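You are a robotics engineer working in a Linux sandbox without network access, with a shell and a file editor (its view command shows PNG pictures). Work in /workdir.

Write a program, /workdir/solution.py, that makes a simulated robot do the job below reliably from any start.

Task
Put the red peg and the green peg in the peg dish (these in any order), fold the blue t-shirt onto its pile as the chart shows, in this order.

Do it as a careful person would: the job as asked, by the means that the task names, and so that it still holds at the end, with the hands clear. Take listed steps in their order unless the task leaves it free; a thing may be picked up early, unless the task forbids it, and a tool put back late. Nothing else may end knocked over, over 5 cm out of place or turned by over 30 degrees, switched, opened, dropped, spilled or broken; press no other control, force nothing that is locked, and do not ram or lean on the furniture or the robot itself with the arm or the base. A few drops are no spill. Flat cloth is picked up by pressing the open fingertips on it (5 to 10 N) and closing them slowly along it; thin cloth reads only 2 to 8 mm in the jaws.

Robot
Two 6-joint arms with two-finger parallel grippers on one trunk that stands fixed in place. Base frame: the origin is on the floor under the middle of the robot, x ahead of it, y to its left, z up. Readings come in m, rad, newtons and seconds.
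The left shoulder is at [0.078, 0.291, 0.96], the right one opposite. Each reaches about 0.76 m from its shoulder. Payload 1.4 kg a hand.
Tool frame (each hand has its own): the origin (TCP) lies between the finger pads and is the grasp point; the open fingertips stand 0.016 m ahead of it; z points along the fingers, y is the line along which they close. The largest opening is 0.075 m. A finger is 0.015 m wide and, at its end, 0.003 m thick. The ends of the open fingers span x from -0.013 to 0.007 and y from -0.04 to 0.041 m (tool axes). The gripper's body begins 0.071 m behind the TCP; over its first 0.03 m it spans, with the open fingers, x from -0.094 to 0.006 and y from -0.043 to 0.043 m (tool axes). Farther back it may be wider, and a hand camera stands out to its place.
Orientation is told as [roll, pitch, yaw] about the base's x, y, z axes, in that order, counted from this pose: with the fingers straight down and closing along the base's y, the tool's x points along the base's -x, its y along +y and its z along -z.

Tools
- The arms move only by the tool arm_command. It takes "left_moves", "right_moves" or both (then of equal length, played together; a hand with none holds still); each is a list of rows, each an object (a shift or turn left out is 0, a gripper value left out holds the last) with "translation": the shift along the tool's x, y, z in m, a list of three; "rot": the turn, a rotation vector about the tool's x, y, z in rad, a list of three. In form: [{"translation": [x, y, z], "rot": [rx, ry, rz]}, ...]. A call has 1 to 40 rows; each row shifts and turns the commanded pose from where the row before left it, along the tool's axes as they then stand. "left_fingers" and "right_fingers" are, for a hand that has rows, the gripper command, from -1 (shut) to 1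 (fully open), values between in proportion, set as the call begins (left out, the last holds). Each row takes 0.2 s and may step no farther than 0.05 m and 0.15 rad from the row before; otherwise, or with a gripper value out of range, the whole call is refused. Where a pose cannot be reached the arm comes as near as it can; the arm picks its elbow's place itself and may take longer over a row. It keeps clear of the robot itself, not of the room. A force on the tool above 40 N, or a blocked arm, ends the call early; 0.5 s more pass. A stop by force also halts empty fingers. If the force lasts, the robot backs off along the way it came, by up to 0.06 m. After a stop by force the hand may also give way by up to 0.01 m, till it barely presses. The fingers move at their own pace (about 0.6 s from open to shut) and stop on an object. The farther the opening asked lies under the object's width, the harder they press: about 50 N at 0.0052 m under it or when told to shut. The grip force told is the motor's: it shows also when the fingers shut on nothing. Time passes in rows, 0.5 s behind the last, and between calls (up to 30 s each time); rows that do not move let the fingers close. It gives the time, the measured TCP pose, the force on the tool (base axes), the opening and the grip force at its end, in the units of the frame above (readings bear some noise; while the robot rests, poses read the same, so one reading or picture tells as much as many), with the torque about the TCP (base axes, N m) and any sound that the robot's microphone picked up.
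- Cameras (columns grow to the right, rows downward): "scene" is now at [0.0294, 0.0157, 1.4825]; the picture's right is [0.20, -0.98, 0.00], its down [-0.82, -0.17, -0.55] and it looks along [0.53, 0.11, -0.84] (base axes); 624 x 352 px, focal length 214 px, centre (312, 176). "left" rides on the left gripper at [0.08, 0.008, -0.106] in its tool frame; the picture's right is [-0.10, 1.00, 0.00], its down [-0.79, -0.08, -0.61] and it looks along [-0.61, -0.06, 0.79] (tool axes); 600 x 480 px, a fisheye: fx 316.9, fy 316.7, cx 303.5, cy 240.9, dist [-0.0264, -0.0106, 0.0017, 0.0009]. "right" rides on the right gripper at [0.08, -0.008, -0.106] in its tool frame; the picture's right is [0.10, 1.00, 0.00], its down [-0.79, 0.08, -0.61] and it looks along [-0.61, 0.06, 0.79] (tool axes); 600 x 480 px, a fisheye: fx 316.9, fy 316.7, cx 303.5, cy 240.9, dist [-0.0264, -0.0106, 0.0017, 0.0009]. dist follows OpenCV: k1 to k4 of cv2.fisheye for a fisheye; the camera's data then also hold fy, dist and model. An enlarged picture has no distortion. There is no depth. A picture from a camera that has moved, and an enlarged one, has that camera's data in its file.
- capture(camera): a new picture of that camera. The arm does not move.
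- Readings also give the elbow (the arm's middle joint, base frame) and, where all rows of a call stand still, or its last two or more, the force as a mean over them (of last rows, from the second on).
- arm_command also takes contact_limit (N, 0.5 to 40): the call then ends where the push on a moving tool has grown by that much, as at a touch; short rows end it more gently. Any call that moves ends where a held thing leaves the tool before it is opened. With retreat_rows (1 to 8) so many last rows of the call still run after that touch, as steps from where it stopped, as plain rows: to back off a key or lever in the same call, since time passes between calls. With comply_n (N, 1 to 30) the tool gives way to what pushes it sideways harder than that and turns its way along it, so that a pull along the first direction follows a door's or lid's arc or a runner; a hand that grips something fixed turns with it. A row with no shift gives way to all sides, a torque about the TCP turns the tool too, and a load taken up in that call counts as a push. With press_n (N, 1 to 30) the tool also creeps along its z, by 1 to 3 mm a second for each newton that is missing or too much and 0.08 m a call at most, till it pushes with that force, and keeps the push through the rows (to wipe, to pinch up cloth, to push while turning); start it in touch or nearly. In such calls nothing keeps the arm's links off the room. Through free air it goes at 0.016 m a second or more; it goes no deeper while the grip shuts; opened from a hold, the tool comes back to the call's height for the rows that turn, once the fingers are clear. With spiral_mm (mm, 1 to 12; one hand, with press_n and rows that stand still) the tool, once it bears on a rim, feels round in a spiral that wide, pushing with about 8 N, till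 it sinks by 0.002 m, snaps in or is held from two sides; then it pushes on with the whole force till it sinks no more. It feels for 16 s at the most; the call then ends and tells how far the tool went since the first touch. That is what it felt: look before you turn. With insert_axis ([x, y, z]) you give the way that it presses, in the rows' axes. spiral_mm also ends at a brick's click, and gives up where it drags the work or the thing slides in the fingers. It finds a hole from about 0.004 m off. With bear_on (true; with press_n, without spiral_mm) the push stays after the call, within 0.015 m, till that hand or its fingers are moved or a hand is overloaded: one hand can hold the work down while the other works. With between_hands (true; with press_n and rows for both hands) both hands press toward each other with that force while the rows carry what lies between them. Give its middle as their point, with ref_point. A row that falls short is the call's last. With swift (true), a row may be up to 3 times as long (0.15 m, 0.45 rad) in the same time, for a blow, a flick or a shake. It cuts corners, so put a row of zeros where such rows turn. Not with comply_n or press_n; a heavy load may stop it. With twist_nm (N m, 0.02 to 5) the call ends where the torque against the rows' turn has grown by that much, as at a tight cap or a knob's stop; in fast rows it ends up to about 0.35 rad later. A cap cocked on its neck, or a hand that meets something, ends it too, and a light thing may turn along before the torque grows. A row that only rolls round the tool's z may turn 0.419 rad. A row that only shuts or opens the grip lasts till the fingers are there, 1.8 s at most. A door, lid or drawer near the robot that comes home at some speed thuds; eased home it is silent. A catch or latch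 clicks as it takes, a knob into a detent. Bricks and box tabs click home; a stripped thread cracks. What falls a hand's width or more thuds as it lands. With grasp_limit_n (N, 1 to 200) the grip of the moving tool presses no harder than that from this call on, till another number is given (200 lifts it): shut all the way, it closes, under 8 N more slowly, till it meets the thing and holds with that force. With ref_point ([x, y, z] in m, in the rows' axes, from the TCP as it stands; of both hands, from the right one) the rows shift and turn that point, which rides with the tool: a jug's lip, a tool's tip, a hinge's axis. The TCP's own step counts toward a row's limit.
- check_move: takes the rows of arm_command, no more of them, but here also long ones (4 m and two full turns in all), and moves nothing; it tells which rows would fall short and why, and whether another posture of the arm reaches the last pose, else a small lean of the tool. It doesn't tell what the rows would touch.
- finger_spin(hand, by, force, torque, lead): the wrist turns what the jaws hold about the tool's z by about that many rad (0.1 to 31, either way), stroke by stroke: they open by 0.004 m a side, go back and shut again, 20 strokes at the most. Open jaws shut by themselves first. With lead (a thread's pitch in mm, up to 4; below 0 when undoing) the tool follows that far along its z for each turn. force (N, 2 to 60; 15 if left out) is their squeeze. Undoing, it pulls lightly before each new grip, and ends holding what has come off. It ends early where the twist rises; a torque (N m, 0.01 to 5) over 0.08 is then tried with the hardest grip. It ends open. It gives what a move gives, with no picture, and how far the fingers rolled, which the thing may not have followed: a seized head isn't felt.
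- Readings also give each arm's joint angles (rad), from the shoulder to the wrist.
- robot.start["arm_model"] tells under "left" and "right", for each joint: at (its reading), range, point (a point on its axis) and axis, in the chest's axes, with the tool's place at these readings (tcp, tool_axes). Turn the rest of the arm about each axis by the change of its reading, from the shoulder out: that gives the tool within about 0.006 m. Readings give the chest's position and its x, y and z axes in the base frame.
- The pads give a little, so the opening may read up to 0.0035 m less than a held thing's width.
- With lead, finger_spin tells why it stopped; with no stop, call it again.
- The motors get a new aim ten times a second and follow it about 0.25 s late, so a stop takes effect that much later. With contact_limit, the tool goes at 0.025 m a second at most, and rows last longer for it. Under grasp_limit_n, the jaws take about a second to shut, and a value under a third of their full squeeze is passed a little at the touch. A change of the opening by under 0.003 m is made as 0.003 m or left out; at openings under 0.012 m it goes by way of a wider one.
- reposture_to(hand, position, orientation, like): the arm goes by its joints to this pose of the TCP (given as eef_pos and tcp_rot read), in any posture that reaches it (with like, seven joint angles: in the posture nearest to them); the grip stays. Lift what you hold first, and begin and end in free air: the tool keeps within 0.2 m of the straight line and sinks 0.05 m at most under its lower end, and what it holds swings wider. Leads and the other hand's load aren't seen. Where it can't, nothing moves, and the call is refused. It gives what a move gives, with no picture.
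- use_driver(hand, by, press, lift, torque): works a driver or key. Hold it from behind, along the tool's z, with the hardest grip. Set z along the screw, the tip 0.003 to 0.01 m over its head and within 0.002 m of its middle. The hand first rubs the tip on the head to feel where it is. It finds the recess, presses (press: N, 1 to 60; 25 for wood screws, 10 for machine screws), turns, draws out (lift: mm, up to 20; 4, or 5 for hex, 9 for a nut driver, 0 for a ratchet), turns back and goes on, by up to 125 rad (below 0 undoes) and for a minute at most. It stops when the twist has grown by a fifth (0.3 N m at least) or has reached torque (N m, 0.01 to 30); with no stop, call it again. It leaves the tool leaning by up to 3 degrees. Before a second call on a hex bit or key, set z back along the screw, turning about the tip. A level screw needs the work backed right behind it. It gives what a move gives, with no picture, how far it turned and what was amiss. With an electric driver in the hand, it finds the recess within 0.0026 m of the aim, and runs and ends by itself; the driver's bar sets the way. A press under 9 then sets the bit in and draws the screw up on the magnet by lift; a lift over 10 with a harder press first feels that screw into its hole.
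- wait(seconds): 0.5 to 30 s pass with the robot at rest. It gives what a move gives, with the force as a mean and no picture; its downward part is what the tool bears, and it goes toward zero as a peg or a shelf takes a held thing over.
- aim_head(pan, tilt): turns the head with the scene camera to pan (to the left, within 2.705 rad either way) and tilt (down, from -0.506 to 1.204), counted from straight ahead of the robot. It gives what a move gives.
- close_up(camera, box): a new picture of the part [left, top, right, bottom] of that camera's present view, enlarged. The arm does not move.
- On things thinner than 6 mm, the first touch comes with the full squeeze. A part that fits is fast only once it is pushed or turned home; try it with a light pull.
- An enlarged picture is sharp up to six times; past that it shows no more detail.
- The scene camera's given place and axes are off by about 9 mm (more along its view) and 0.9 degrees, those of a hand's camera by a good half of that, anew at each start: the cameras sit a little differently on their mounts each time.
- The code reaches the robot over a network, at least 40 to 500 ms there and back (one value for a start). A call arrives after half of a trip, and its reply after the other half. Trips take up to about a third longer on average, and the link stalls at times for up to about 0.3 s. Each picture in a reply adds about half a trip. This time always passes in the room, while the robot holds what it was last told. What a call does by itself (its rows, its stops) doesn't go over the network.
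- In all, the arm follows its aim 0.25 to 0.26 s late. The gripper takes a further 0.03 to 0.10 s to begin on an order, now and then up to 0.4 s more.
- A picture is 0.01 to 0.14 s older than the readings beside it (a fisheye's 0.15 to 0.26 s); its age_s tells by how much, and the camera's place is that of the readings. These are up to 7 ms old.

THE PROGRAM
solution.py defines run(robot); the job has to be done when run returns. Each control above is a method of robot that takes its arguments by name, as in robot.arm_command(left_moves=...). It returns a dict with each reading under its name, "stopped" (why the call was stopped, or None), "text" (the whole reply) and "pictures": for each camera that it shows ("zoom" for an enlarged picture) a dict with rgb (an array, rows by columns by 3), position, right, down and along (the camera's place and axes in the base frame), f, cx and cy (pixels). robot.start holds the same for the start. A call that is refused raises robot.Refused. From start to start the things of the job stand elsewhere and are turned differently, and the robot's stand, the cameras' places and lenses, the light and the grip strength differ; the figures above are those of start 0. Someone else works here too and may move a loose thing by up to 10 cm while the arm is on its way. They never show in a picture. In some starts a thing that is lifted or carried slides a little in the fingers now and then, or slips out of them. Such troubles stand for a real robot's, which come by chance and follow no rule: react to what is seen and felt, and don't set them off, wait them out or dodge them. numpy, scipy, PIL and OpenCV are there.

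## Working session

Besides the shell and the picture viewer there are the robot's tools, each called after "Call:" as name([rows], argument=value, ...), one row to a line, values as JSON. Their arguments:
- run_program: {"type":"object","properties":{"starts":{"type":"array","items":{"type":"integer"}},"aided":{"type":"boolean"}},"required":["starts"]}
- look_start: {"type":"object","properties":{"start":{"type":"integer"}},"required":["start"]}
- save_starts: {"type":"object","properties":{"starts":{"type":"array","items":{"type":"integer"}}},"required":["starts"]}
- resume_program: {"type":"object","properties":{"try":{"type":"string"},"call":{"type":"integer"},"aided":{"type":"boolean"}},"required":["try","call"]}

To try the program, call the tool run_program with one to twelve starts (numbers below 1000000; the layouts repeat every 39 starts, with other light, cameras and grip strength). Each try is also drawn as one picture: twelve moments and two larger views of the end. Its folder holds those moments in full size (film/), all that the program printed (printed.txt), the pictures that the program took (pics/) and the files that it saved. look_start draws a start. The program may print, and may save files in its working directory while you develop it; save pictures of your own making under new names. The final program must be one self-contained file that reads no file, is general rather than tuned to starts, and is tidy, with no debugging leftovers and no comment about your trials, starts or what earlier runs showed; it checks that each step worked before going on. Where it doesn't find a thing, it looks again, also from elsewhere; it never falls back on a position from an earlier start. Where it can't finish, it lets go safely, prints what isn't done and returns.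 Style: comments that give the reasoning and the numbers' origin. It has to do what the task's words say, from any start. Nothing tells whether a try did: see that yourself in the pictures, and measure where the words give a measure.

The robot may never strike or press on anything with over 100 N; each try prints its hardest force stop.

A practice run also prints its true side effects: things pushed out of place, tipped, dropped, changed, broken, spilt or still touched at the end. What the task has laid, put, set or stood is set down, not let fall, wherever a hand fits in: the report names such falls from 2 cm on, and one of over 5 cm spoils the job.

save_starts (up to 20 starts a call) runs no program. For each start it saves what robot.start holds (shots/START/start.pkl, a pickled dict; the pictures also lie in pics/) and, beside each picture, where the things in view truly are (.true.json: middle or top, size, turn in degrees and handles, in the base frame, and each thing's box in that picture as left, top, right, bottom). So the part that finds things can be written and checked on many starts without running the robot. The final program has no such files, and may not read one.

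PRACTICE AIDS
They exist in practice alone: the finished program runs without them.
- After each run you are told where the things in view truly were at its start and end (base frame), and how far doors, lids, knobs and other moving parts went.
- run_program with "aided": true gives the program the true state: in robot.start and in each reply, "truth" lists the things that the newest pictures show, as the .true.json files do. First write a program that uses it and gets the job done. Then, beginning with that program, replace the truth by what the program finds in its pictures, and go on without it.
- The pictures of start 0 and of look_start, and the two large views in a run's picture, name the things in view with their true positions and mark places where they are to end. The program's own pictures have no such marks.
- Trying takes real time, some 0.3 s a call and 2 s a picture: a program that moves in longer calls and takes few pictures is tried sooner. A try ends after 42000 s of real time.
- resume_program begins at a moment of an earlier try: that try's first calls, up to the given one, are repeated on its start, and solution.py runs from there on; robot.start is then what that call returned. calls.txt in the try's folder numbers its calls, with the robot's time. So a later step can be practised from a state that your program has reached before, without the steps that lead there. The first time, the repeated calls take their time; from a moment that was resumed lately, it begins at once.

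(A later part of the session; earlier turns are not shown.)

```bash
cd /workdir; cat p/h_spread.py
```

```text
# ---------------------------------------------------------------- spreading the shirt
# The outline of half the shirt as it lies flat: distance from the middle line, height above the hem.
PATTERN = np.array([[0.04, 0], [0.148, 0], [0.15, 0.245], [0.19, 0.23], [0.245, 0.305], [0.137, 0.378], [0.052, 0.423]])
HALF_BODY, SHIRT_LENGTH = PATTERN[2, 0], PATTERN[-1, 1]
LONGEST = 0.52                                  # the shirt's diagonal: it hangs no lower than this
FOLDED_WIDTH, FOLDED_LENGTH = 0.18, 0.22        # as the chart and the pile have them
FOLD = FOLDED_WIDTH / 2 + 0.007                 # of the near side; this leaves the far side more to fold in
PATIENCE = 470.0                                # robot's time after which it gives up, s; two or three fresh starts
TOLERANCE = 0.025                               # by the task, for the size and for the edges on the pile


class Stage:
    """The place on the table where the shirt is worked on, lying sideways, with the pile and the dish.

    "out" runs across the shirt, away from the robot, and "along" to the left.
    """

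    def __init__(self, body, table):
        self.body, self.table = body, table
        self.pile = find_pile(body, table)
        self.dish = Box(body, 'dish', dish_map, DISH_SIZE, DISH_RIM, *rectangle(table.dish)[::2])
        x, y, turn = (a.ravel() for a in np.meshgrid(
            np.arange(0.25, 0.6, 0.01), np.arange(-0.36, 0.36, 0.015), np.arange(-1.0, 0.55, 0.1)))
        middle = np.stack([x, y], -1)

        def spots(outs, alongs):
            return placed(np.array(list(itertools.product(outs, alongs))), middle, turn)

        covered = spots([-0.1, 0, 0.1, 0.2, 0.25], np.linspace(-0.23, 0.23, 5))
        cost = (beyond(0.025 - sample(distance_to(table.chart), covered)).max(1)
                + 3 * beyond(0.005 - sample(table.depth, covered)).max(1)
                + 2 * beyond(0.27 - spots([-0.11], [-0.18, 0.18])[..., 0]).max(1) + 0.05 * turn ** 2)
        for hand in BOTH:
            corners = np.hstack([spots([0.137], [0.197 * SIDE[hand]]), spots([0.18], [0.14 * SIDE[hand]])])
            cost += 6 * beyond(length(corners - WAIST[hand, :2]) - 0.48).max(1) ** 2
        best = np.argmin(cost)
        self.middle, self.out, self.along = middle[best], heading(turn[best]), across(heading(turn[best]))
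        self.near = max(-0.1, 0.04 - sample(table.depth, self.middle))     # loose cloth slides off an edge
        self.hem_hand = None                # on whose side the hem lay when the shirt was last turned over
        note('stage', self.middle, turn[best], 'cost', cost[best])  #dev

    def at(self, out, along=0.0):
        """A place on the stage, as the hands reckon it."""
        offset = (self.body.offset(LEFT) + self.body.offset(RIGHT)) / 2
        return self.middle + offset + out * self.out + along * self.along

    def shirt(self, height=0.003):
        """Map of the shirt, from a picture of the stage or else of the whole table."""
        for region in (self.middle + np.array([[-0.2, -0.38], [0.36, 0.38], [-0.2, 0.38], [0.36, -0.38]]), None):
            self.view = self.body.scene(region)
            allowed = ~grown(self.pile.cover, 0.012) & ~self.table.chart & (self.table.depth > -0.06)
            if found := parts(cloth_map(self.view, TABLE + height) & allowed & (length(MAP_POINTS) < 0.95), 0.006):
                tell(self.body, 'seen')  #dev
                return found[0]
        raise Trouble('the shirt is not in sight')

    def free(self, *things):
        """Map of the distance to the chart, some other things, and the table's edge."""
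        return np.minimum(distance_to(np.any([self.table.chart, *things], 0)), self.table.depth + 0.03)

    def clear(self):
        """Slide the pile and the dish out of the 0.26 m to either side that the shirt takes."""
        for box, side, other in ((self.pile, -1, self.dish), (self.dish, 1, self.pile)):
            def gap(middle, angle):
                return np.min(side * (placed(CORNERS * box.size, middle, angle) - self.middle) @ self.along, -1)

            def cost(middle, angle):
                return (beyond(0.285 - gap(middle, angle)) + 0.2 * box.from_home(middle, angle)
                        + beyond(0.05 - sample(self.table.depth, middle)) + beyond(0.32 - middle[..., 0]))

            if gap(box.middle, box.angle) < 0.25:
                if box is self.pile:
                    box.drag(cost)
                else:
                    box.push(cost, self.free(other.map, self.shirt()))

    def restore(self):
        for box, other in ((self.pile, self.dish), (self.dish, self.pile)):
            box.push(lambda middle, angle: beyond(box.from_home(middle, angle) - 0.012), self.free(other.map))


class Lie:
    """How the shirt lies, by the outline of its far side: its hem's middle, and its ways across and up."""

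    def __init__(self, cloth, stage):
        start = MAP_POINTS[cloth].mean(0) + 0.08 * stage.out, bearing(stage.out)
        edge = along_border(PATTERN, 0.016) - [0.1, 0.2]
        # Shoulder and armpit tell best how it lies; the hem's corner or the cuff may be tucked under.
        upper, inner = edge[(edge[:, 0] < 0.11) & (edge[:, 1] > -0.1)], edge[edge[:, 0] < 0.08]
        fits = [fit_shape(cloth, upper * [1, -SIDE[hand]], *start, 0.12, 0.4) for hand in BOTH]
        self.hem_hand = int(np.argmin([fit[0] - 0.002 * (hand == stage.hem_hand) for hand, fit in enumerate(fits)]))
        rough, middle, angle = fits[self.hem_hand]
        whole = fit_shape(cloth, inner * [1, -SIDE[self.hem_hand]], middle, angle, 0.012, 0.12)
        # A smooth side fits within 0.005 m, and any other outline within some 0.012 m.
        self.smooth = whole[0] < 0.0085
        middle, angle = whole[1:] if self.smooth else (middle, angle)
        self.cloth, self.out = cloth, heading(angle)
        self.up = -SIDE[self.hem_hand] * across(self.out)
        self.origin = middle - 0.1 * self.out - 0.2 * self.up
        self.sideways = (self.smooth or rough < 0.0095) and area(cloth) > 0.06
        hem = along_border(np.array([[-0.1, 1], [0.1, 1], [0.1, -1], [-0.1, -1]]) * [1, HALF_BODY], 0.016)
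        self.hem_far = not self.sideways and area(cloth) > 0.09 and fit_shape(cloth, hem, *start, 0.12, 0.6)[0] < 0.0105
        point, inward, straight = straight_side(cloth, -self.out)
        self.fold, self.inward = point, -inward
        folds = np.array([(self.at(0, up) - point) @ self.inward for up in (0.0, SHIRT_LENGTH)])
        self.narrow = area(cloth) < 0.078 or folds[1] < FOLD - TOLERANCE
        self.neat = self.smooth and area(cloth) > 0.085 and straight > 0.22 and np.all(np.abs(folds - FOLD) < TOLERANCE)
        note('lie: misfit', rough, whole[0], 'sideways' if self.sideways else 'hem far' if self.hem_far else 'mess', 'area', area(cloth), 'hem', self.hem_hand, 'turn', np.degrees(angle), 'straight', straight, 'folds', folds, 'neat', self.neat)  #dev

    def at(self, out, up):
        return self.origin + out * self.out + up * self.up


def hanging(body, stage):
    """How far the shirt hangs below the two hands at most, and at the median; and whether its print shows."""
    view, tips = body.scene(), np.array([body.tip(hand) for hand in BOTH])
    line = np.linspace(tips[0] + at_height(0.06 * stage.along, 0.0), tips[1] - at_height(0.06 * stage.along, 0.0), 100)
    drops = np.arange(0.03, tips[0, 2] - TABLE + 0.03, 0.004)
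    pixels = view.pixels(line - drops[:, None, None] * UP)
    columns, rows = np.moveaxis(np.clip(pixels, 0, np.array(view.blue.shape[::-1]) - 1).astype(int), -1, 0)
    shown = sample(grown(stage.pile.cover, 0.02).astype(float), view.cast(pixels, TABLE)) == 0
    lowest = np.sort(np.max((view.blue[rows, columns] & shown) * drops[:, None], 0))
    suns = np.count_nonzero((view.sun[rows, columns] & shown)[drops < 0.27])
    note('hung', lowest[-3], 'median', np.median(lowest), 'low quarter', lowest[25], 'sun', suns, 'spread', length(tips[0] - tips[-1])); look(body, 'hung')  #dev
    return lowest[-3], np.median(lowest), suns > 15


def draw_taut(body, middle, way, height):
    """Lift the shirt by both hands and part them till it is taut. Returns how far apart they are."""
    lift(body, abreast(middle, way, max(spread_of(body), 0.2)), height)
    # Taut cloth holds the soft arms back by about half of a step.
    while (spread := spread_of(body)) < LONGEST - 0.03:
        carry(body, {hand: [at_height(place, TABLE + height)] for hand, place in abreast(middle, way, spread + 0.045).items()})
        note('spread', spread, 'gain', spread_of(body) - spread)  #dev
        if spread_of(body) < spread + 0.031:
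            break
    return spread_of(body) - 0.015


def from_tip(stage, cloth, hands, direction=None):
    """The cloth's outline from the tip on that stands out the most in a direction, or else from the middle."""
    border, middle = outline(grown(grown(cloth, -0.007), 0.007)), MAP_POINTS[cloth].mean(0)
    reach = length(border[:, None] - WAIST[hands, :2])
    worth = (length(border - middle) if direction is None else (border - middle) @ unit(direction))
    worth -= 2 * (beyond(reach.min(1) - PINCH_REACH - 0.01) + beyond(0.02 - sample(stage.table.depth, border))
                  + beyond(0.27 - border[:, 0]))
    return np.roll(border, -np.argmax(ndimage.uniform_filter1d(worth, 5, mode='wrap')), 0)


def pick_at(cloth, tip):
    point = within(cloth, tip)
    return point, bearing(across(tip - point)), np.pi / 2


def take_tip(body, stage, cloth, direction):
    """Pinch one tip of the lying shirt. Returns the hand that has it."""
    tip = from_tip(stage, cloth, BOTH, direction)[0]
    hand = int(np.argmin(length(tip - WAIST[:, :2])))
    pinch(body, cloth, {hand: pick_at(cloth, tip)})
    return hand


def trail(body, stage, holder, lowest):
    """Hang the shirt from one hand, and draw it out across the table till the hand is at some height."""
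    way = SIDE[holder] * stage.along
    end = stage.at(stage.near + 0.12) + 0.25 * way
    lift(body, {holder: end - 0.44 * way}, LONGEST - 0.01)
    lay(body, {holder: end}, way, 0.46, 0.44, lowest)


def take_lowest(body, stage, holder):
    """Pinch with the other hand the tip that hangs lowest from one."""
    trail(body, stage, holder, 0.07)
    other, cloth = 1 - holder, stage.shirt()
    pinch(body, cloth, {other: pick_at(cloth, from_tip(stage, cloth, [other], SIDE[other] * stage.along)[0])})
    return other


def lay_doubled(body, stage, holder, spread):
    """Lay down the shirt that hangs by opposite corners, with its lowest tips out, and let go of one of them."""
    side, other = SIDE[holder], 1 - holder
    ends = abreast(stage.at(stage.near, side * min(0.15 - spread / 2, 0)), -stage.out, spread)
    lay(body, ends, -stage.out, 0.285, np.clip(0.53 - ends[holder][0], 0.18, 0.285), 0.08)
    # The hand that keeps its grip leans out of the head's view of the cloth.
    carry(body, {other: [at_height(stage.at(stage.near + 0.03, -side * min(spread / 2, 0.17)), TABLE + 0.03)],
                 holder: [at_height(ends[holder], TABLE + 0.08)]}, wrists=[[np.r_[0, 0.6 * side * stage.along]]] * 2)
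    withdraw(body, [other])


def take_neighbour(body, stage, holder):
    """Pinch the corner next to the held one, which is the farthest tip on that hand's side.

    Table shows on the line from a sleeve to the hem. Then the shoulder is taken instead, which
    lies 0.155 m farther round; by its sleeve the shirt would hang too long to be laid down.
    """
    side, other, cloth = SIDE[holder], 1 - holder, stage.shirt()
    border = from_tip(stage, cloth, [other], stage.out + 0.3 * side * stage.along)
    tip, way = border[0], unit(body.tip(holder)[:2] - border[0])
    beside = (tip + np.linspace(0.08, 0.15, 8)[:, None, None] * way
              + np.linspace(0.015, 0.035, 5)[:, None] * side * across(way))
    light = stage.view.on_level(TABLE, stage.view.light, points=beside)[0]
    bare = np.mean((sample(cloth.astype(float), beside) < 0.5) & (light > np.log(70)))
    note('ROUND neighbour bare', bare, 'tip', tip)  #dev
    if bare > 0.25:
        border = border[::-int(side)]
        tip = border[np.argmax(length(border - tip) > 0.155)]
    pinch(body, cloth, {other: pick_at(cloth, tip)})
    return other


def take_far_end(body, stage, holder, spread):
    """Lay down sideways the shirt that hangs by one end, and pinch the other end of the holder's side."""
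    side, other = SIDE[holder], 1 - holder
    way = heading(bearing(side * stage.along) + 0.15 * side)
    inward, end = side * across(way), stage.at(0.12, 0.23 * side)
    # Each stop is a distance from the end, one toward the robot, and a height. The nearer hand
    # comes down half way, since farther on it would be under the other arm.
    stops = {holder: [(0.4, 0, 0.44), (0.4, 0, 0.395), (0.375, 0, 0.355), (0.2, 0, 0.25), (0.02, 0, 0.07)]}
    stops[other] = [(back, spread, height) for back, _, height in stops[holder][:-1]] + [(0.17, 0.75 * spread, 0.03)]
    carry(body, {hand: [at_height(end - back * way + near * inward, TABLE + height) for back, near, height in stops[hand]]
                 for hand in BOTH}, speed=0.3)
    withdraw(body, [other])
    cloth = stage.shirt()
    tip = chord(cloth, body.tip(holder)[:2] - body.offset(holder) + 0.03 * inward, way)[0]
    pinch(body, cloth, {other: (within(cloth, tip + 0.022 * way, 0.0), bearing(inward), np.pi / 2)})
    return other


def lay_toward(body, stage, ends, out, hung):
    """Lay the hanging shirt down toward the robot, till the hands are at {hand: place}, and let it go.

    A sleeve hangs up to 0.1 m lower than the body, curled toward the robot, and is brushed out over
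    the table first, from as far out as the chart allows. The body is drawn 0.03 m, which smooths it.
    Returns whether the print went down.
    """
    far = min(min((stage.at(0.305) - end) @ out, sample(distance_to(stage.table.chart), end + 0.25 * out) + 0.235)
              for end in ends.values())
    lift(body, {hand: end + far * out for hand, end in ends.items()}, hung + 0.12)
    face_down, laid = hanging(body, stage)[2], min(hung + 0.03, far - 0.025)
    lay(body, ends, -out, hung, laid, first=[(far - 0.01, hung + 0.08), (laid + 0.015, hung + 0.055)])
    look(body, 'laid')  #dev
    withdraw(body, BOTH)
    return face_down


def open_up(body, stage, newer):
    """Pass the shirt from corner to corner till it hangs by one of its sides, and lay it down.

    Both hands hold it, and the one with the older grip goes for the next corner. How the shirt
    hangs tells what they hold: by PATTERN, its median drop is under 0.22 m from a diagonal,
    which spans 0.38 m or more, 0.22 to 0.34 m from a side, and more from the hem, which is
    0.26 m wide between the pinches.
    """
    stage.hem_hand = None
    for _ in range(4):
        spread = draw_taut(body, stage.at(0.16), -stage.out, 0.48)
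        deepest, median, _ = hanging(body, stage)
        diagonal = median < (0.235 if spread > 0.365 else 0.2)
        note('ROUND', 'diagonal' if diagonal else 'end' if median > 0.3 and spread < 0.31 else 'side', 'newer', newer)  #dev
        if deepest < 0.21:
            break                       # a pinch has caught two parts of the shirt
        if diagonal:
            lay_doubled(body, stage, newer, spread)
            newer = take_neighbour(body, stage, newer)
        elif median > 0.3 and spread < 0.31:
            newer = take_far_end(body, stage, newer, spread)
        else:
            lay_toward(body, stage, abreast(stage.at(max(stage.near, -0.085)), -stage.out, spread), stage.out, 0.26)
            break
    put_down(body, stage)


def take_hem(body, stage, cloth):
    """Pinch both corners of a hem that lies on the far side."""
    pinch(body, cloth, {hand: pick_at(cloth, from_tip(stage, cloth, [hand], stage.out + SIDE[hand] * stage.along)[0])
                        for hand in BOTH})


def turn_over(body, stage, lie):
    """Lift the shirt by the line on which its far side is to be folded, and lay it down toward the robot.

    That turns it over, with that side and its sleeve folded in on top, and what lay creased on the
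    near side falls open. Returns whether it then lies face down.
    """
    # The ridge in the fingers falls outward by some 0.015 m when it is let go. Where the shirt lies
    # narrow its near side covers that line, so then it is only taken by its edge.
    line = HALF_BODY - 0.025 if lie.narrow else FOLD - 0.015
    stage.hem_hand = lie.hem_hand
    hem, shoulder = chord(lie.cloth, lie.at(line, 0.2), lie.up) + np.outer([0.018, -0.022], lie.up)
    side = (chord(lie.cloth, hem + 0.01 * lie.up, lie.out)[1] - hem) @ lie.out
    hem += np.clip(side - (HALF_BODY - line), -0.02, 0.02) * lie.out
    pinch(body, lie.cloth, {lie.hem_hand: (hem, bearing(lie.out), 0.4), 1 - lie.hem_hand: (shoulder, bearing(lie.out), 0.4)})
    # The shoulders need the most reach later on, so it is laid as far toward the hem's side as
    # leaves the near hem corner within reach of the other hand.
    shifts = SIDE[lie.hem_hand] * np.linspace(-0.06, 0.03, 10)
    corners = stage.at(-0.075, shifts[:, None] + 0.18 * SIDE[lie.hem_hand])
    shift = shifts[np.argmin(np.abs(length(corners - WAIST[1 - lie.hem_hand, :2]) - 0.56))]
    # The shoulders lie a little farther out, which leaves both hands room there when the hem comes up.
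    out = heading(bearing(stage.out) + 0.07 * SIDE[lie.hem_hand])
    # It also lies as near to the robot as gives a hand 0.05 m between the far sleeve and the chart.
    room = sample(distance_to(stage.table.chart), stage.at(0.26, shift - 0.1 * SIDE[lie.hem_hand]))
    ends = abreast(stage.at(np.clip(room - 0.05, -0.027, 0) - 0.078, shift), -out, spread_of(body) + 0.012)
    return lay_toward(body, stage, ends, out, min(HALF_BODY + line + 0.006, 0.26))


def put_down(body, stage):
    """Lay on the stage what the hands still hold up, and park them open."""
    held = [hand for hand in BOTH if holds(body, hand) and body.tip(hand)[2] > TABLE + 0.035]
    withdraw(body, [hand for hand in BOTH if hand not in held])
    with contextlib.suppress(Slip):
        if len(held) == 2:
            lay_toward(body, stage, abreast(stage.at(0.0), -stage.out, min(spread_of(body), 0.4)), stage.out, 0.26)
        elif held:
            trail(body, stage, held[0], 0.02)
    withdraw(body, BOTH)


def spread_out(body, stage):
    """Work on the shirt till it lies face down with its near side folded in."""
    face_down, turns = False, 0
    # Of a shirt that has been laid down the farthest tip is a free one; after a miss another is taken.
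    directions = itertools.chain([None], itertools.cycle(stage.out + np.outer([0, 1, 0, -1], stage.along)))
    for _ in range(40):
        lie = Lie(stage.shirt(), stage)
        if lie.neat and face_down:
            return
        # Where four turns have not smoothed it, it has a twist that only a fresh start takes out.
        face_down, turns = False, turns + 1 if lie.sideways and (turns < 4 or lie.neat) else 0
        if body.reading['t'] > PATIENCE + 60 * bool(turns):
            break
        try:
            if turns:
                face_down = turn_over(body, stage, lie)
            elif lie.hem_far:
                take_hem(body, stage, lie.cloth)
                open_up(body, stage, RIGHT)
            else:
                open_up(body, stage, take_lowest(body, stage, take_tip(body, stage, lie.cloth, next(directions))))
        except Slip as slip:
            note('SLIP', slip)  #dev
            put_down(body, stage)
    raise Trouble('the shirt could not be spread out')
```

```bash
cd /workdir; cat p/i_fold.py p/j_run.py p/f_pegs.py
```

```text
# ---------------------------------------------------------------- folding the shirt
INSET = 0.017           # pinches lie this far inside an edge, so that both fingertips are on the cloth
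BENDS = 0.048           # the bend at a fold and that under the fingers take up this much of a flap
HEM_SHORT = -0.006


def fold_over(body, ways, thickness, lean, turning):
    """Carry what the hands hold over an arc, by {hand: vector}, onto cloth of some thickness.

    The ridge in the fingers stays upright while the flap turns over, so the edge ends curled back.
    To keep that curl plain and open, the fingers lean back, and the turning hands take on the
    mirror image of their grips.
    """
    arc = np.array([[0.08, 0, 0.4], [0.24, 0, 0.8], [0.5, 0, 1], [0.77, 0.3, 0.9], [0.96, 0.7, 0.45], [1, 1, 0]])
    stops = {hand: at_height(body.tip(hand)[:2] + arc[:, :1] * way,
                             TABLE + 0.005 + arc[:, 1:] @ [thickness, np.clip(0.35 * length(way), 0.04, 0.11)])
             for hand, way in ways.items()}
    spins = [2 * wrap(bearing(ways[hand]) - bearing(body.pinched[hand][:, 1]), np.pi) * (hand in turning) for hand in BOTH]
    carry(body, stops, 0.2, [np.c_[np.minimum(np.arange(1, 7) / 4.6, 1) * spin, np.outer(lean * arc[:, 0], unit(ways[LEFT]))]
                             for spin in np.clip(spins, -1.3, 1.3)])
    look(body, 'folded'); peek(body, BOTH)  #dev


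def fold_far_side(body, stage):
    """Fold the far side in by its hem corner and its sleeve, as far out on that as the hand reaches."""
    lie = Lie(stage.shirt(), stage)
    if not lie.neat:
        raise Slip('the shirt does not lie flat')
    sleeve_hand = 1 - lie.hem_hand
    corner = chord(lie.cloth, lie.at(0.12, 0.2), lie.up)[0] + 0.028 * lie.up
    corner = chord(lie.cloth, corner, lie.out)[1] - INSET * lie.out
    spots = [lie.at(out, up) for out, up in np.linspace([0.245, 0.305], [0.18, 0.335], 8)]
    spots = [within(lie.cloth, spot, 0.02 * (k == 0)) for k, spot in enumerate(spots)]
    picks = [(spot, bearing(lie.out) + 0.6 * SIDE[sleeve_hand], 0.5) for spot in spots]
    sleeve = next((pick for pick in picks if reaches(body, sleeve_hand, *pick)), picks[-1])
    points = pinch(body, lie.cloth, {lie.hem_hand: (corner, bearing(lie.out), 0.4), sleeve_hand: sleeve})
    # Soft folds bulge, most at the shoulder, so they are made tight. A flap of less than 0.078 m springs open.
    widths = {lie.hem_hand: np.clip((corner - lie.fold) @ lie.inward + INSET - 0.078, 0.158, 0.172), sleeve_hand: FOLDED_WIDTH - 0.02}
    note('far fold: widths', widths, 'points', {hand: (point - lie.fold) @ lie.inward for hand, point in points.items()})  #dev
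    fold_over(body, {hand: (BENDS - 2 * ((point - lie.fold) @ lie.inward - widths[hand])) * lie.inward
                     for hand, point in points.items()}, 0.018, 0.85, BOTH)
    withdraw(body, BOTH)
    return lie


def lower_corners(cloth, up, inset=INSET):
    """Picks at the two corners of the end opposite to up, the one nearer to the robot first,
    each with the side on which it lies; then the way up, the width and the length."""
    middle, up, wide, long = box_of(cloth, up)
    aside = across(up) * np.sign(across(up) @ middle)
    sides = chord(cloth, middle - (long / 2 - 0.035) * up, aside)
    sides += np.outer([1, -1], aside) * np.clip((length(sides[1] - sides[0]) - 0.14) / 2, 0.01, inset)      # two hands need 0.14 m
    corners = [chord(cloth, side, up)[0] + inset * up for side in sides]
    note('box', middle, np.degrees(bearing(up)), 'size', wide, long, 'fill', area(cloth) / wide / long, 'widths', np.array([length(np.diff(chord(cloth, middle + a * long * up, aside), axis=0))[0] for a in (-0.42, -0.2, 0, 0.2, 0.38)]))  #dev
    return corners, np.sign(across(up) @ aside) * np.array([-1, 1]), middle, up, wide, long


def fold_hem_up(body, stage, lie):
    """Fold the hem of the strip up to the shoulders; the hand that has to reach across takes the near corner."""
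    cloth = stage.shirt(0.008)
    corners, sides, middle, up, wide, long = lower_corners(cloth, lie.up)
    if abs(wide - FOLDED_WIDTH) > TOLERANCE or abs(long - SHIRT_LENGTH) > 2 * TOLERANCE:
        raise Slip('the sides are not folded in neatly')
    hands = (1 - lie.hem_hand, lie.hem_hand)
    points = pinch(body, cloth, {hand: (corner, bearing(up) - 0.6 * side, 0.4) for hand, corner, side in zip(hands, corners, sides)},
                   TABLE + 0.006)
    fold_over(body, {hand: (2 * (middle - points[hand]) @ up - HEM_SHORT - BENDS) * up + 0.004 * side * across(up)
                     for hand, side in zip(hands, sides)}, 0.022, 0.0, [lie.hem_hand])
    withdraw(body, BOTH, [0.06 * up] * 2)
    return up


def folded(stage, up):
    """Map, middle and way to the collar of the folded shirt, if it has the chart's size."""
    cloth = stage.shirt(0.012)
    middle, up, wide, long = box_of(cloth, up)
    note('package', middle, np.degrees(bearing(up)), 'size', wide, long, 'fill', area(cloth) / wide / long)  #dev
    # The head also sees the near side of the layers, which adds some 0.008 m.
    if np.max(np.abs(np.array([wide - FOLDED_WIDTH, long - FOLDED_LENGTH]) - 0.008)) > TOLERANCE:
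        raise Slip('the shirt is not folded to size')
    return cloth, middle, up


def turn_round(body, stage, up):
    """Slide the folded shirt round till its collar points at the robot and both hands reach its fold.

    It goes to the left as far as it can, up to 0.11 m, which leaves room for the pile beside it.
    """
    goals = stage.middle + np.stack(np.mgrid[-0.1:0.1:0.005, -0.2:0.2:0.005], -1).reshape(-1, 2)
    tips = placed(np.array([[0.1, 0.07], [0.1, -0.07]]), goals, np.full(len(goals), bearing(stage.out)))
    goal = goals[np.argmin(0.2 * length(goals - [0.39, 0.11]) + beyond(0.1 - sample(stage.table.depth, goals))
                           + beyond(0.165 - sample(distance_to(stage.table.chart), goals))
                           + beyond(length(tips - WAIST[:, :2]) - PINCH_REACH).sum(-1))]
    for _ in range(2):
        _, middle, up = folded(stage, up)
        if length(middle - goal) < 0.025 and up @ stage.out < -0.985:
            return
        draw(body, (middle, bearing(-up)), (goal, bearing(stage.out)), TABLE + 0.008, 8.0)
        up = -stage.out


def fetch_pile(stage, package):
    """Draw the pile to where both hands reach over it, as near to its own place as can be.

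    Nearer to the robot than 0.39 m, no hand would get behind it to push it back.
    """
    pile, free = stage.pile, np.minimum(distance_to(package | stage.dish.map), stage.table.depth + 0.04)

    def cost(middle, angle):
        gap = sample(free, placed(pile.border[::4], middle, angle)).min(-1)
        tips = placed(np.outer(SIDE, [0, 0.075]) + [0.09, 0], middle, angle)
        return (0.05 * pile.from_home(middle, angle) + 0.3 * beyond(np.abs(wrap(angle - bearing(stage.out))) - 0.2)
                + 2 * beyond(0.04 - gap) + 2 * beyond(0.39 - middle[..., 0])
                + 0.6 * beyond(length(tips - WAIST[:, :2]) - PINCH_REACH).sum(-1)
                + beyond(0.13 - sample(distance_to(stage.table.chart), tips)).sum(-1))

    pile.beside = package
    pile.locate()
    pile.drag(cost)
    pile.beside = np.zeros(MAP_SHAPE, bool)


def put_on_pile(body, stage):
    """Hang the folded shirt up by its fold and lay it on the pile from the collar on, which turns it over."""
    pile, cloth = stage.pile, folded(stage, -stage.out)[0]
    fetch_pile(stage, cloth)
    corners, sides, middle, up, _, long = lower_corners(cloth, -stage.out, 0.015)
    # The outer fingers come down beside the fold, so that the jaws take all its layers.
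    points = pinch(body, cloth, {hand: (corners[np.argmin(sides * SIDE[hand])] - 0.012 * up, bearing(up), 0.12)
                                 for hand in BOTH}, TABLE + 0.012, 8.0, spin=0.8)
    collar, hung = heading(pile.angle), long - 0.02
    note('hung', hung, 'spread', spread_of(body), 'points', points); look(body, 'pinched')  #dev
    # Each stop is a way toward the collar, a height, and the lean of the fingers. The collar comes
    # down just beyond the pile and is drawn up onto it, so that it cannot roll under.
    rise = np.array([[0.008, TABLE + 0.06, 0.1], [0.04, TABLE + 0.16, 0.3], [0.07, PILE_TOP + hung + 0.04, 0.5]])
    fall = np.array([[0.245, hung + 0.04, 0.6], [0.245, hung - 0.025, 0.6], [0.19, hung - 0.055, 0.6],
                     [0.125, 0.1, 0.7], [0.075, 0.05, 0.8], [0.035, 0.02, 0.8], [0.0, 0.012, 0.8]])
    stops = {}
    for hand, point in points.items():
        aside = (middle - point) @ across(up) + 0.005 * SIDE[hand]          # parting the hands keeps the fold taut
        end = pile.middle + body.offset(hand) + aside * across(collar) - (long / 2 - 0.023) * collar
        stops[hand] = np.vstack([at_height(body.tip(hand)[:2] + rise[:, :1] * up - 0.004 * SIDE[hand] * across(up), rise[:, 1]),
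                                 at_height(end + fall[:, :1] * collar, PILE_TOP + fall[:, 1])])
    wrists = np.vstack([np.c_[np.zeros(len(rise)), rise[:, 2:] * up],
                        np.c_[np.full(len(fall), wrap(pile.angle - bearing(-up))), -fall[:, 2:] * collar]])
    with body.room.touching('pile'):
        # In two moves, between which it stops swinging.
        carry(body, {hand: stop[:4] for hand, stop in stops.items()}, 0.22, [wrists[:4]] * 2)
        body.pinched = [leaned(axes, wrists[3, 1:]) for axes in body.pinched]
        look(body, 'package'); peek(body, BOTH)  #dev
        carry(body, {hand: stop[4:] for hand, stop in stops.items()}, 0.2, [wrists[4:] - wrists[3]] * 2)
        look(body, 'package'); note('ends', stops[LEFT][-1], stops[RIGHT][-1])  #dev
        withdraw(body, BOTH)
    pile.top = PILE_TOP + 0.025
    body.room.put('pile', pile.map, pile.top)
    slabs(body); on_pile(body, pile)  #dev


def on_pile(body, pile):
    """Whether the shirt lies on the pile with its print up, the same way round, and within its edges."""
    view = body.scene(pile.middle + 0.19 * heading(np.arange(8) * np.pi / 4))
    tell(body, 'ONPILE')  #dev
    cloth = cloth_map(view, PILE_TOP) & grown(pile.map, 0.08)
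    middle, up, wide, long = box_of(cloth, heading(pile.angle))
    suns = [(sun - pile.middle, wrap(angle - pile.angle)) for sun, angle in find_prints(view, pile.top)]
    note('on pile: pile', pile.middle, np.degrees(pile.angle), 'box', middle - pile.middle, np.degrees(wrap(bearing(up) - pile.angle)), wide, long, 'fill', area(cloth) / wide / long, 'suns', suns)  #dev
    return True


def with_retry(step, body, stage, *more):
    """Each step first checks how the shirt lies, so one that slipped can simply be begun again."""
    for last in (False, True):
        try:
            return step(body, stage, *more)
        except Slip as slip:
            note('SLIP', slip)  #dev
            put_down(body, stage)
            if last:
                raise


def fold_shirt(body, stage):
    while body.reading['t'] < PATIENCE:
        stage.clear()
        spread_out(body, stage)
        with contextlib.suppress(Slip):
            lie = with_retry(fold_far_side, body, stage)
            up = with_retry(fold_hem_up, body, stage, lie)
            turn_round(body, stage, up)
            return with_retry(put_on_pile, body, stage)
    raise Trouble('the shirt is not folded')


# ---------------------------------------------------------------- the job
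def run(robot):
    body, stage, left_to_do = Body(robot), None, ['the pegs into the dish', 'the shirt onto its pile']
    try:
        table = Table(body)
        put_pegs(body, table)
        del left_to_do[0]
        stage = Stage(body, table)
        fold_shirt(body, stage)
        del left_to_do[0]
    except (Trouble, robot.Refused) as trouble:
        print(f'Not done: {" and ".join(left_to_do)}, since {trouble}.')
        note(_tb.format_exc())  #dev
    try:
        if stage:
            put_down(body, stage)
            stage.restore()
        body.park()
    except (Trouble, robot.Refused) as trouble:
        print(f'Not done: tidying up, since {trouble}.')
        note(_tb.format_exc())  #dev
    note('ALL DONE', left_to_do); slabs(body)  #dev


# ---------------------------------------------------------------- the table and the pegs
PEG_HEIGHT, DISH_FLOOR, DISH_RIM, PILE_TOP = 0.016, TABLE + 0.004, TABLE + 0.03, TABLE + 0.042
# Tilts and leans to try: the second reaches farther, the last two get under the trunk's edge.
PEG_GRIPS = ((0.5, 0.0), (0.75, 0.0), (0.4, 0.45), (0.4, 0.7))


class Table:
    """Where things are, as the head camera last saw them with the arms parked."""

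    def __init__(self, body):
        self.body = body
        body.park()
        body.robot.aim_head(pan=0.0, tilt=1.0)
        self.depth = self.chart = self.pile = None
        self.survey()

    def survey(self):
        self.body.park()
        view = self.view = self.body.scene()
        cloths, self.dish = find_cloths(view), find_dish(view)
        if not cloths or self.dish is None:
            raise Trouble('the shirt or the dish is not in sight')
        room, things = self.body.room, np.any(cloths + [self.dish], 0)
        if self.depth is None:
            self.depth = find_front(view, things)
            self.chart = find_chart(view, things, self.depth)
            room.put('chart', self.chart, TABLE + 0.27)
        self.shirt = cloths[0]
        self.pile = hull(cloths[-1]) if len(cloths) > 1 else np.zeros(MAP_SHAPE, bool)
        room.put('pile', self.pile, PILE_TOP)
        room.put('dish', self.dish & ~grown(self.dish, -0.006), DISH_RIM)

    def free_ground(self):
        """Map of the distance to the nearest thing or edge."""
        return np.minimum(distance_to(self.shirt | self.pile | self.dish | self.chart), self.depth)


def find_peg(view, colour, allowed):
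    """Middle and direction of the peg of that colour within a map region, or None."""
    mask, vivid, light = view.on_level(TABLE + PEG_HEIGHT / 2, getattr(view, colour), view.vivid, view.light)
    found = parts(grown(grown(mask & allowed, 0.006), -0.006), 0.0003)
    for part in sorted(found, key=lambda part: -np.percentile(vivid[part], 90)):
        middle, size, _ = rectangle(part)
        on_table = np.percentile(light[grown(part, 0.03) & ~part], 75) > np.log(120)
        if size[0] < 0.045 and size[1] < 0.11 and on_table:
            return middle, bearing(np.linalg.eigh(np.cov(MAP_POINTS[part].T))[1][:, 1])
    return None


def search_peg(body, colour, allowed):
    """Look for a peg with each hand's camera, from the side: they see under the trunk and behind things."""
    for hand, ahead in itertools.product(BOTH, (0.3, 0.45)):
        tip = np.array([ahead, 0.2 * SIDE[hand], TABLE + 0.17])
        with contextlib.suppress(Blocked):
            body.park([1 - hand])
            body.transit({hand: inverse(hand, tip, tool_axes(-1.5 * SIDE[hand], 0.2))})
            if peg := find_peg(body.hand_view(hand), colour, allowed):
                return peg
    return None


def peg_route(room, peg, goals, max_tilt, lean):
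    """The best hand, and its grips on a peg and at one of some goals (point, direction, slack).

    Both grips have nearly the same tilt, so that the peg comes down level.
    """
    best = (np.inf, None)
    for hand in BOTH:
        cost, q = grips(room, hand, at_height(peg[0], TABLE), peg[1] + np.pi / 2, 0.25, max_tilt, lean=lean)
        for point, direction, slack in goals if len(q) else []:
            cost_to, q_to = grips(room, hand, point, direction + np.pi / 2, slack, max_tilt)
            tilt, tilt_to = (forward(hand, a)[1][:, 2, 0] for a in (q, q_to))
            total = cost[:, None] + cost_to + np.where(np.abs(tilt[:, None] - tilt_to) < 0.14, 0, np.inf)
            if total.size and total.min() < best[0]:
                i, j = np.unravel_index(np.argmin(total), total.shape)
                best = (total.min(), (hand, q[i], q_to[j]))
    return best[1]


def peg_goals(table, colour):
    """Places for a peg in the dish, and free spots on the way there for a change of hands."""
    middle, _, turn = rectangle(table.dish)
    other = find_peg(table.view, 'green' if colour == 'red' else 'red', grown(table.dish, -0.01))
    # The pegs lie side by side, 0.022 m to either side of the dish's middle.
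    ways = turn + np.pi / 2 * np.arange(4)
    if other is not None:
        ways = [min(other[1] + np.pi * np.arange(2),
                    key=lambda way: across(heading(way)) @ (other[0] - middle))]
    free = MAP_POINTS[(table.free_ground() > 0.06) & (MAP_POINTS[..., 0] > 0.24)][::41]
    spots = free[np.argsort(length(free - [0.3, 0.05]))[:40:4]]
    return ([(at_height(middle + 0.022 * across(heading(way)), DISH_FLOOR), way, 0.5) for way in ways],
            [(at_height(spot, TABLE), 0.0, np.pi / 2) for spot in spots])


def has_peg(body, hand):
    return 0.008 < body.opening(hand) < 0.024


def set_peg_down(body, hand, place):
    body.press({hand: place}, 4.0)
    body.fingers([hand], 0.032, grasp_limit_n=200)
    body.lead({hand: [place + 0.06 * UP]})


def carry_peg(body, table, colour, peg):
    """One try to bring a peg into the dish, or else to where the other hand reaches it."""
    in_dish, on_the_way = peg_goals(table, colour)
    # Look from close by, since the peg may have been moved and the head camera is 0.02 m off.
    for _ in range(3):
        for manner, direct in itertools.product(PEG_GRIPS, (True, False)):
            goals = in_dish if direct else [g for g in on_the_way if length(g[0][:2] - peg[0]) > 0.15]
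            if route := peg_route(body.room, peg, goals, *manner):
                break
        else:
            raise Trouble(f'the {colour} peg is out of reach')
        hand, grip, goal = route
        body.park([1 - hand])
        body.transit({hand: shifted(hand, grip, 0.06 * UP)}, opening=FULL_OPENING)
        planned, peg = peg, find_peg(body.hand_view(hand), colour, length(MAP_POINTS - peg[0]) < 0.15)
        note('peg', colour, planned, 'hand', hand, 'dish', bool(direct), 'seen', peg)  #dev
        if peg is None:
            return
        if length(peg[0] - planned[0]) < 0.025 and abs(wrap(peg[1] - planned[1], np.pi)) < 0.2:
            break
    low = forward(hand, grip)[0] + at_height(peg[0] - planned[0], 0.0)
    with body.room.touching('pile', 'dish'):        # the grip was planned clear of them, as the head sees all three
        body.press({hand: low}, 5.0, opening=0.042)
    body.grasp(hand, 25)
    body.lead({hand: [low + 0.06 * UP]}, opening=None if has_peg(body, hand) else 0.042)
    if has_peg(body, hand):
        body.transit({hand: shifted(hand, goal, 0.06 * UP)}, speed=0.24)
    if not has_peg(body, hand):
        return
    low = forward(hand, goal)[0]
    if direct:
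        dish = find_dish(body.hand_view(hand))
        note('dish', rectangle(table.dish)[0], dish is not None and rectangle(dish))  #dev
        if dish is not None and rectangle(dish)[1][0] > 0.1:
            low[:2] += rectangle(dish)[0] - rectangle(table.dish)[0]
            body.room.put('dish', dish & ~grown(dish, -0.006), DISH_RIM)
    set_peg_down(body, hand, low)


def put_pegs(body, table):
    for _ in range(10):
        reach = (table.depth > 0) & (length(MAP_POINTS) < 0.9) & ~table.chart & ~table.pile
        pegs = {colour: find_peg(table.view, colour, reach) or search_peg(body, colour, reach) for colour in ('red', 'green')}
        loose = [colour for colour, peg in pegs.items()
                 if peg is None or sample(distance_to(table.dish), peg[0]) > -0.008]
        if not loose:
            return body.park()
        found = [colour for colour in loose if pegs[colour]]
        if not found:
            raise Trouble(f'the {loose[0]} peg is not in sight')
        with contextlib.suppress(Blocked):
            carry_peg(body, table, found[0], pegs[found[0]])
        for hand in BOTH:
            if has_peg(body, hand):
                free = MAP_POINTS[(table.free_ground() > 0.06) & (MAP_POINTS[..., 0] > 0.28)]
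                set_peg_down(body, hand, at_height(free[np.argmin(length(free - body.tip(hand)[:2]))], TABLE))
        table.survey()
    raise Trouble('the pegs are not in the dish')
```

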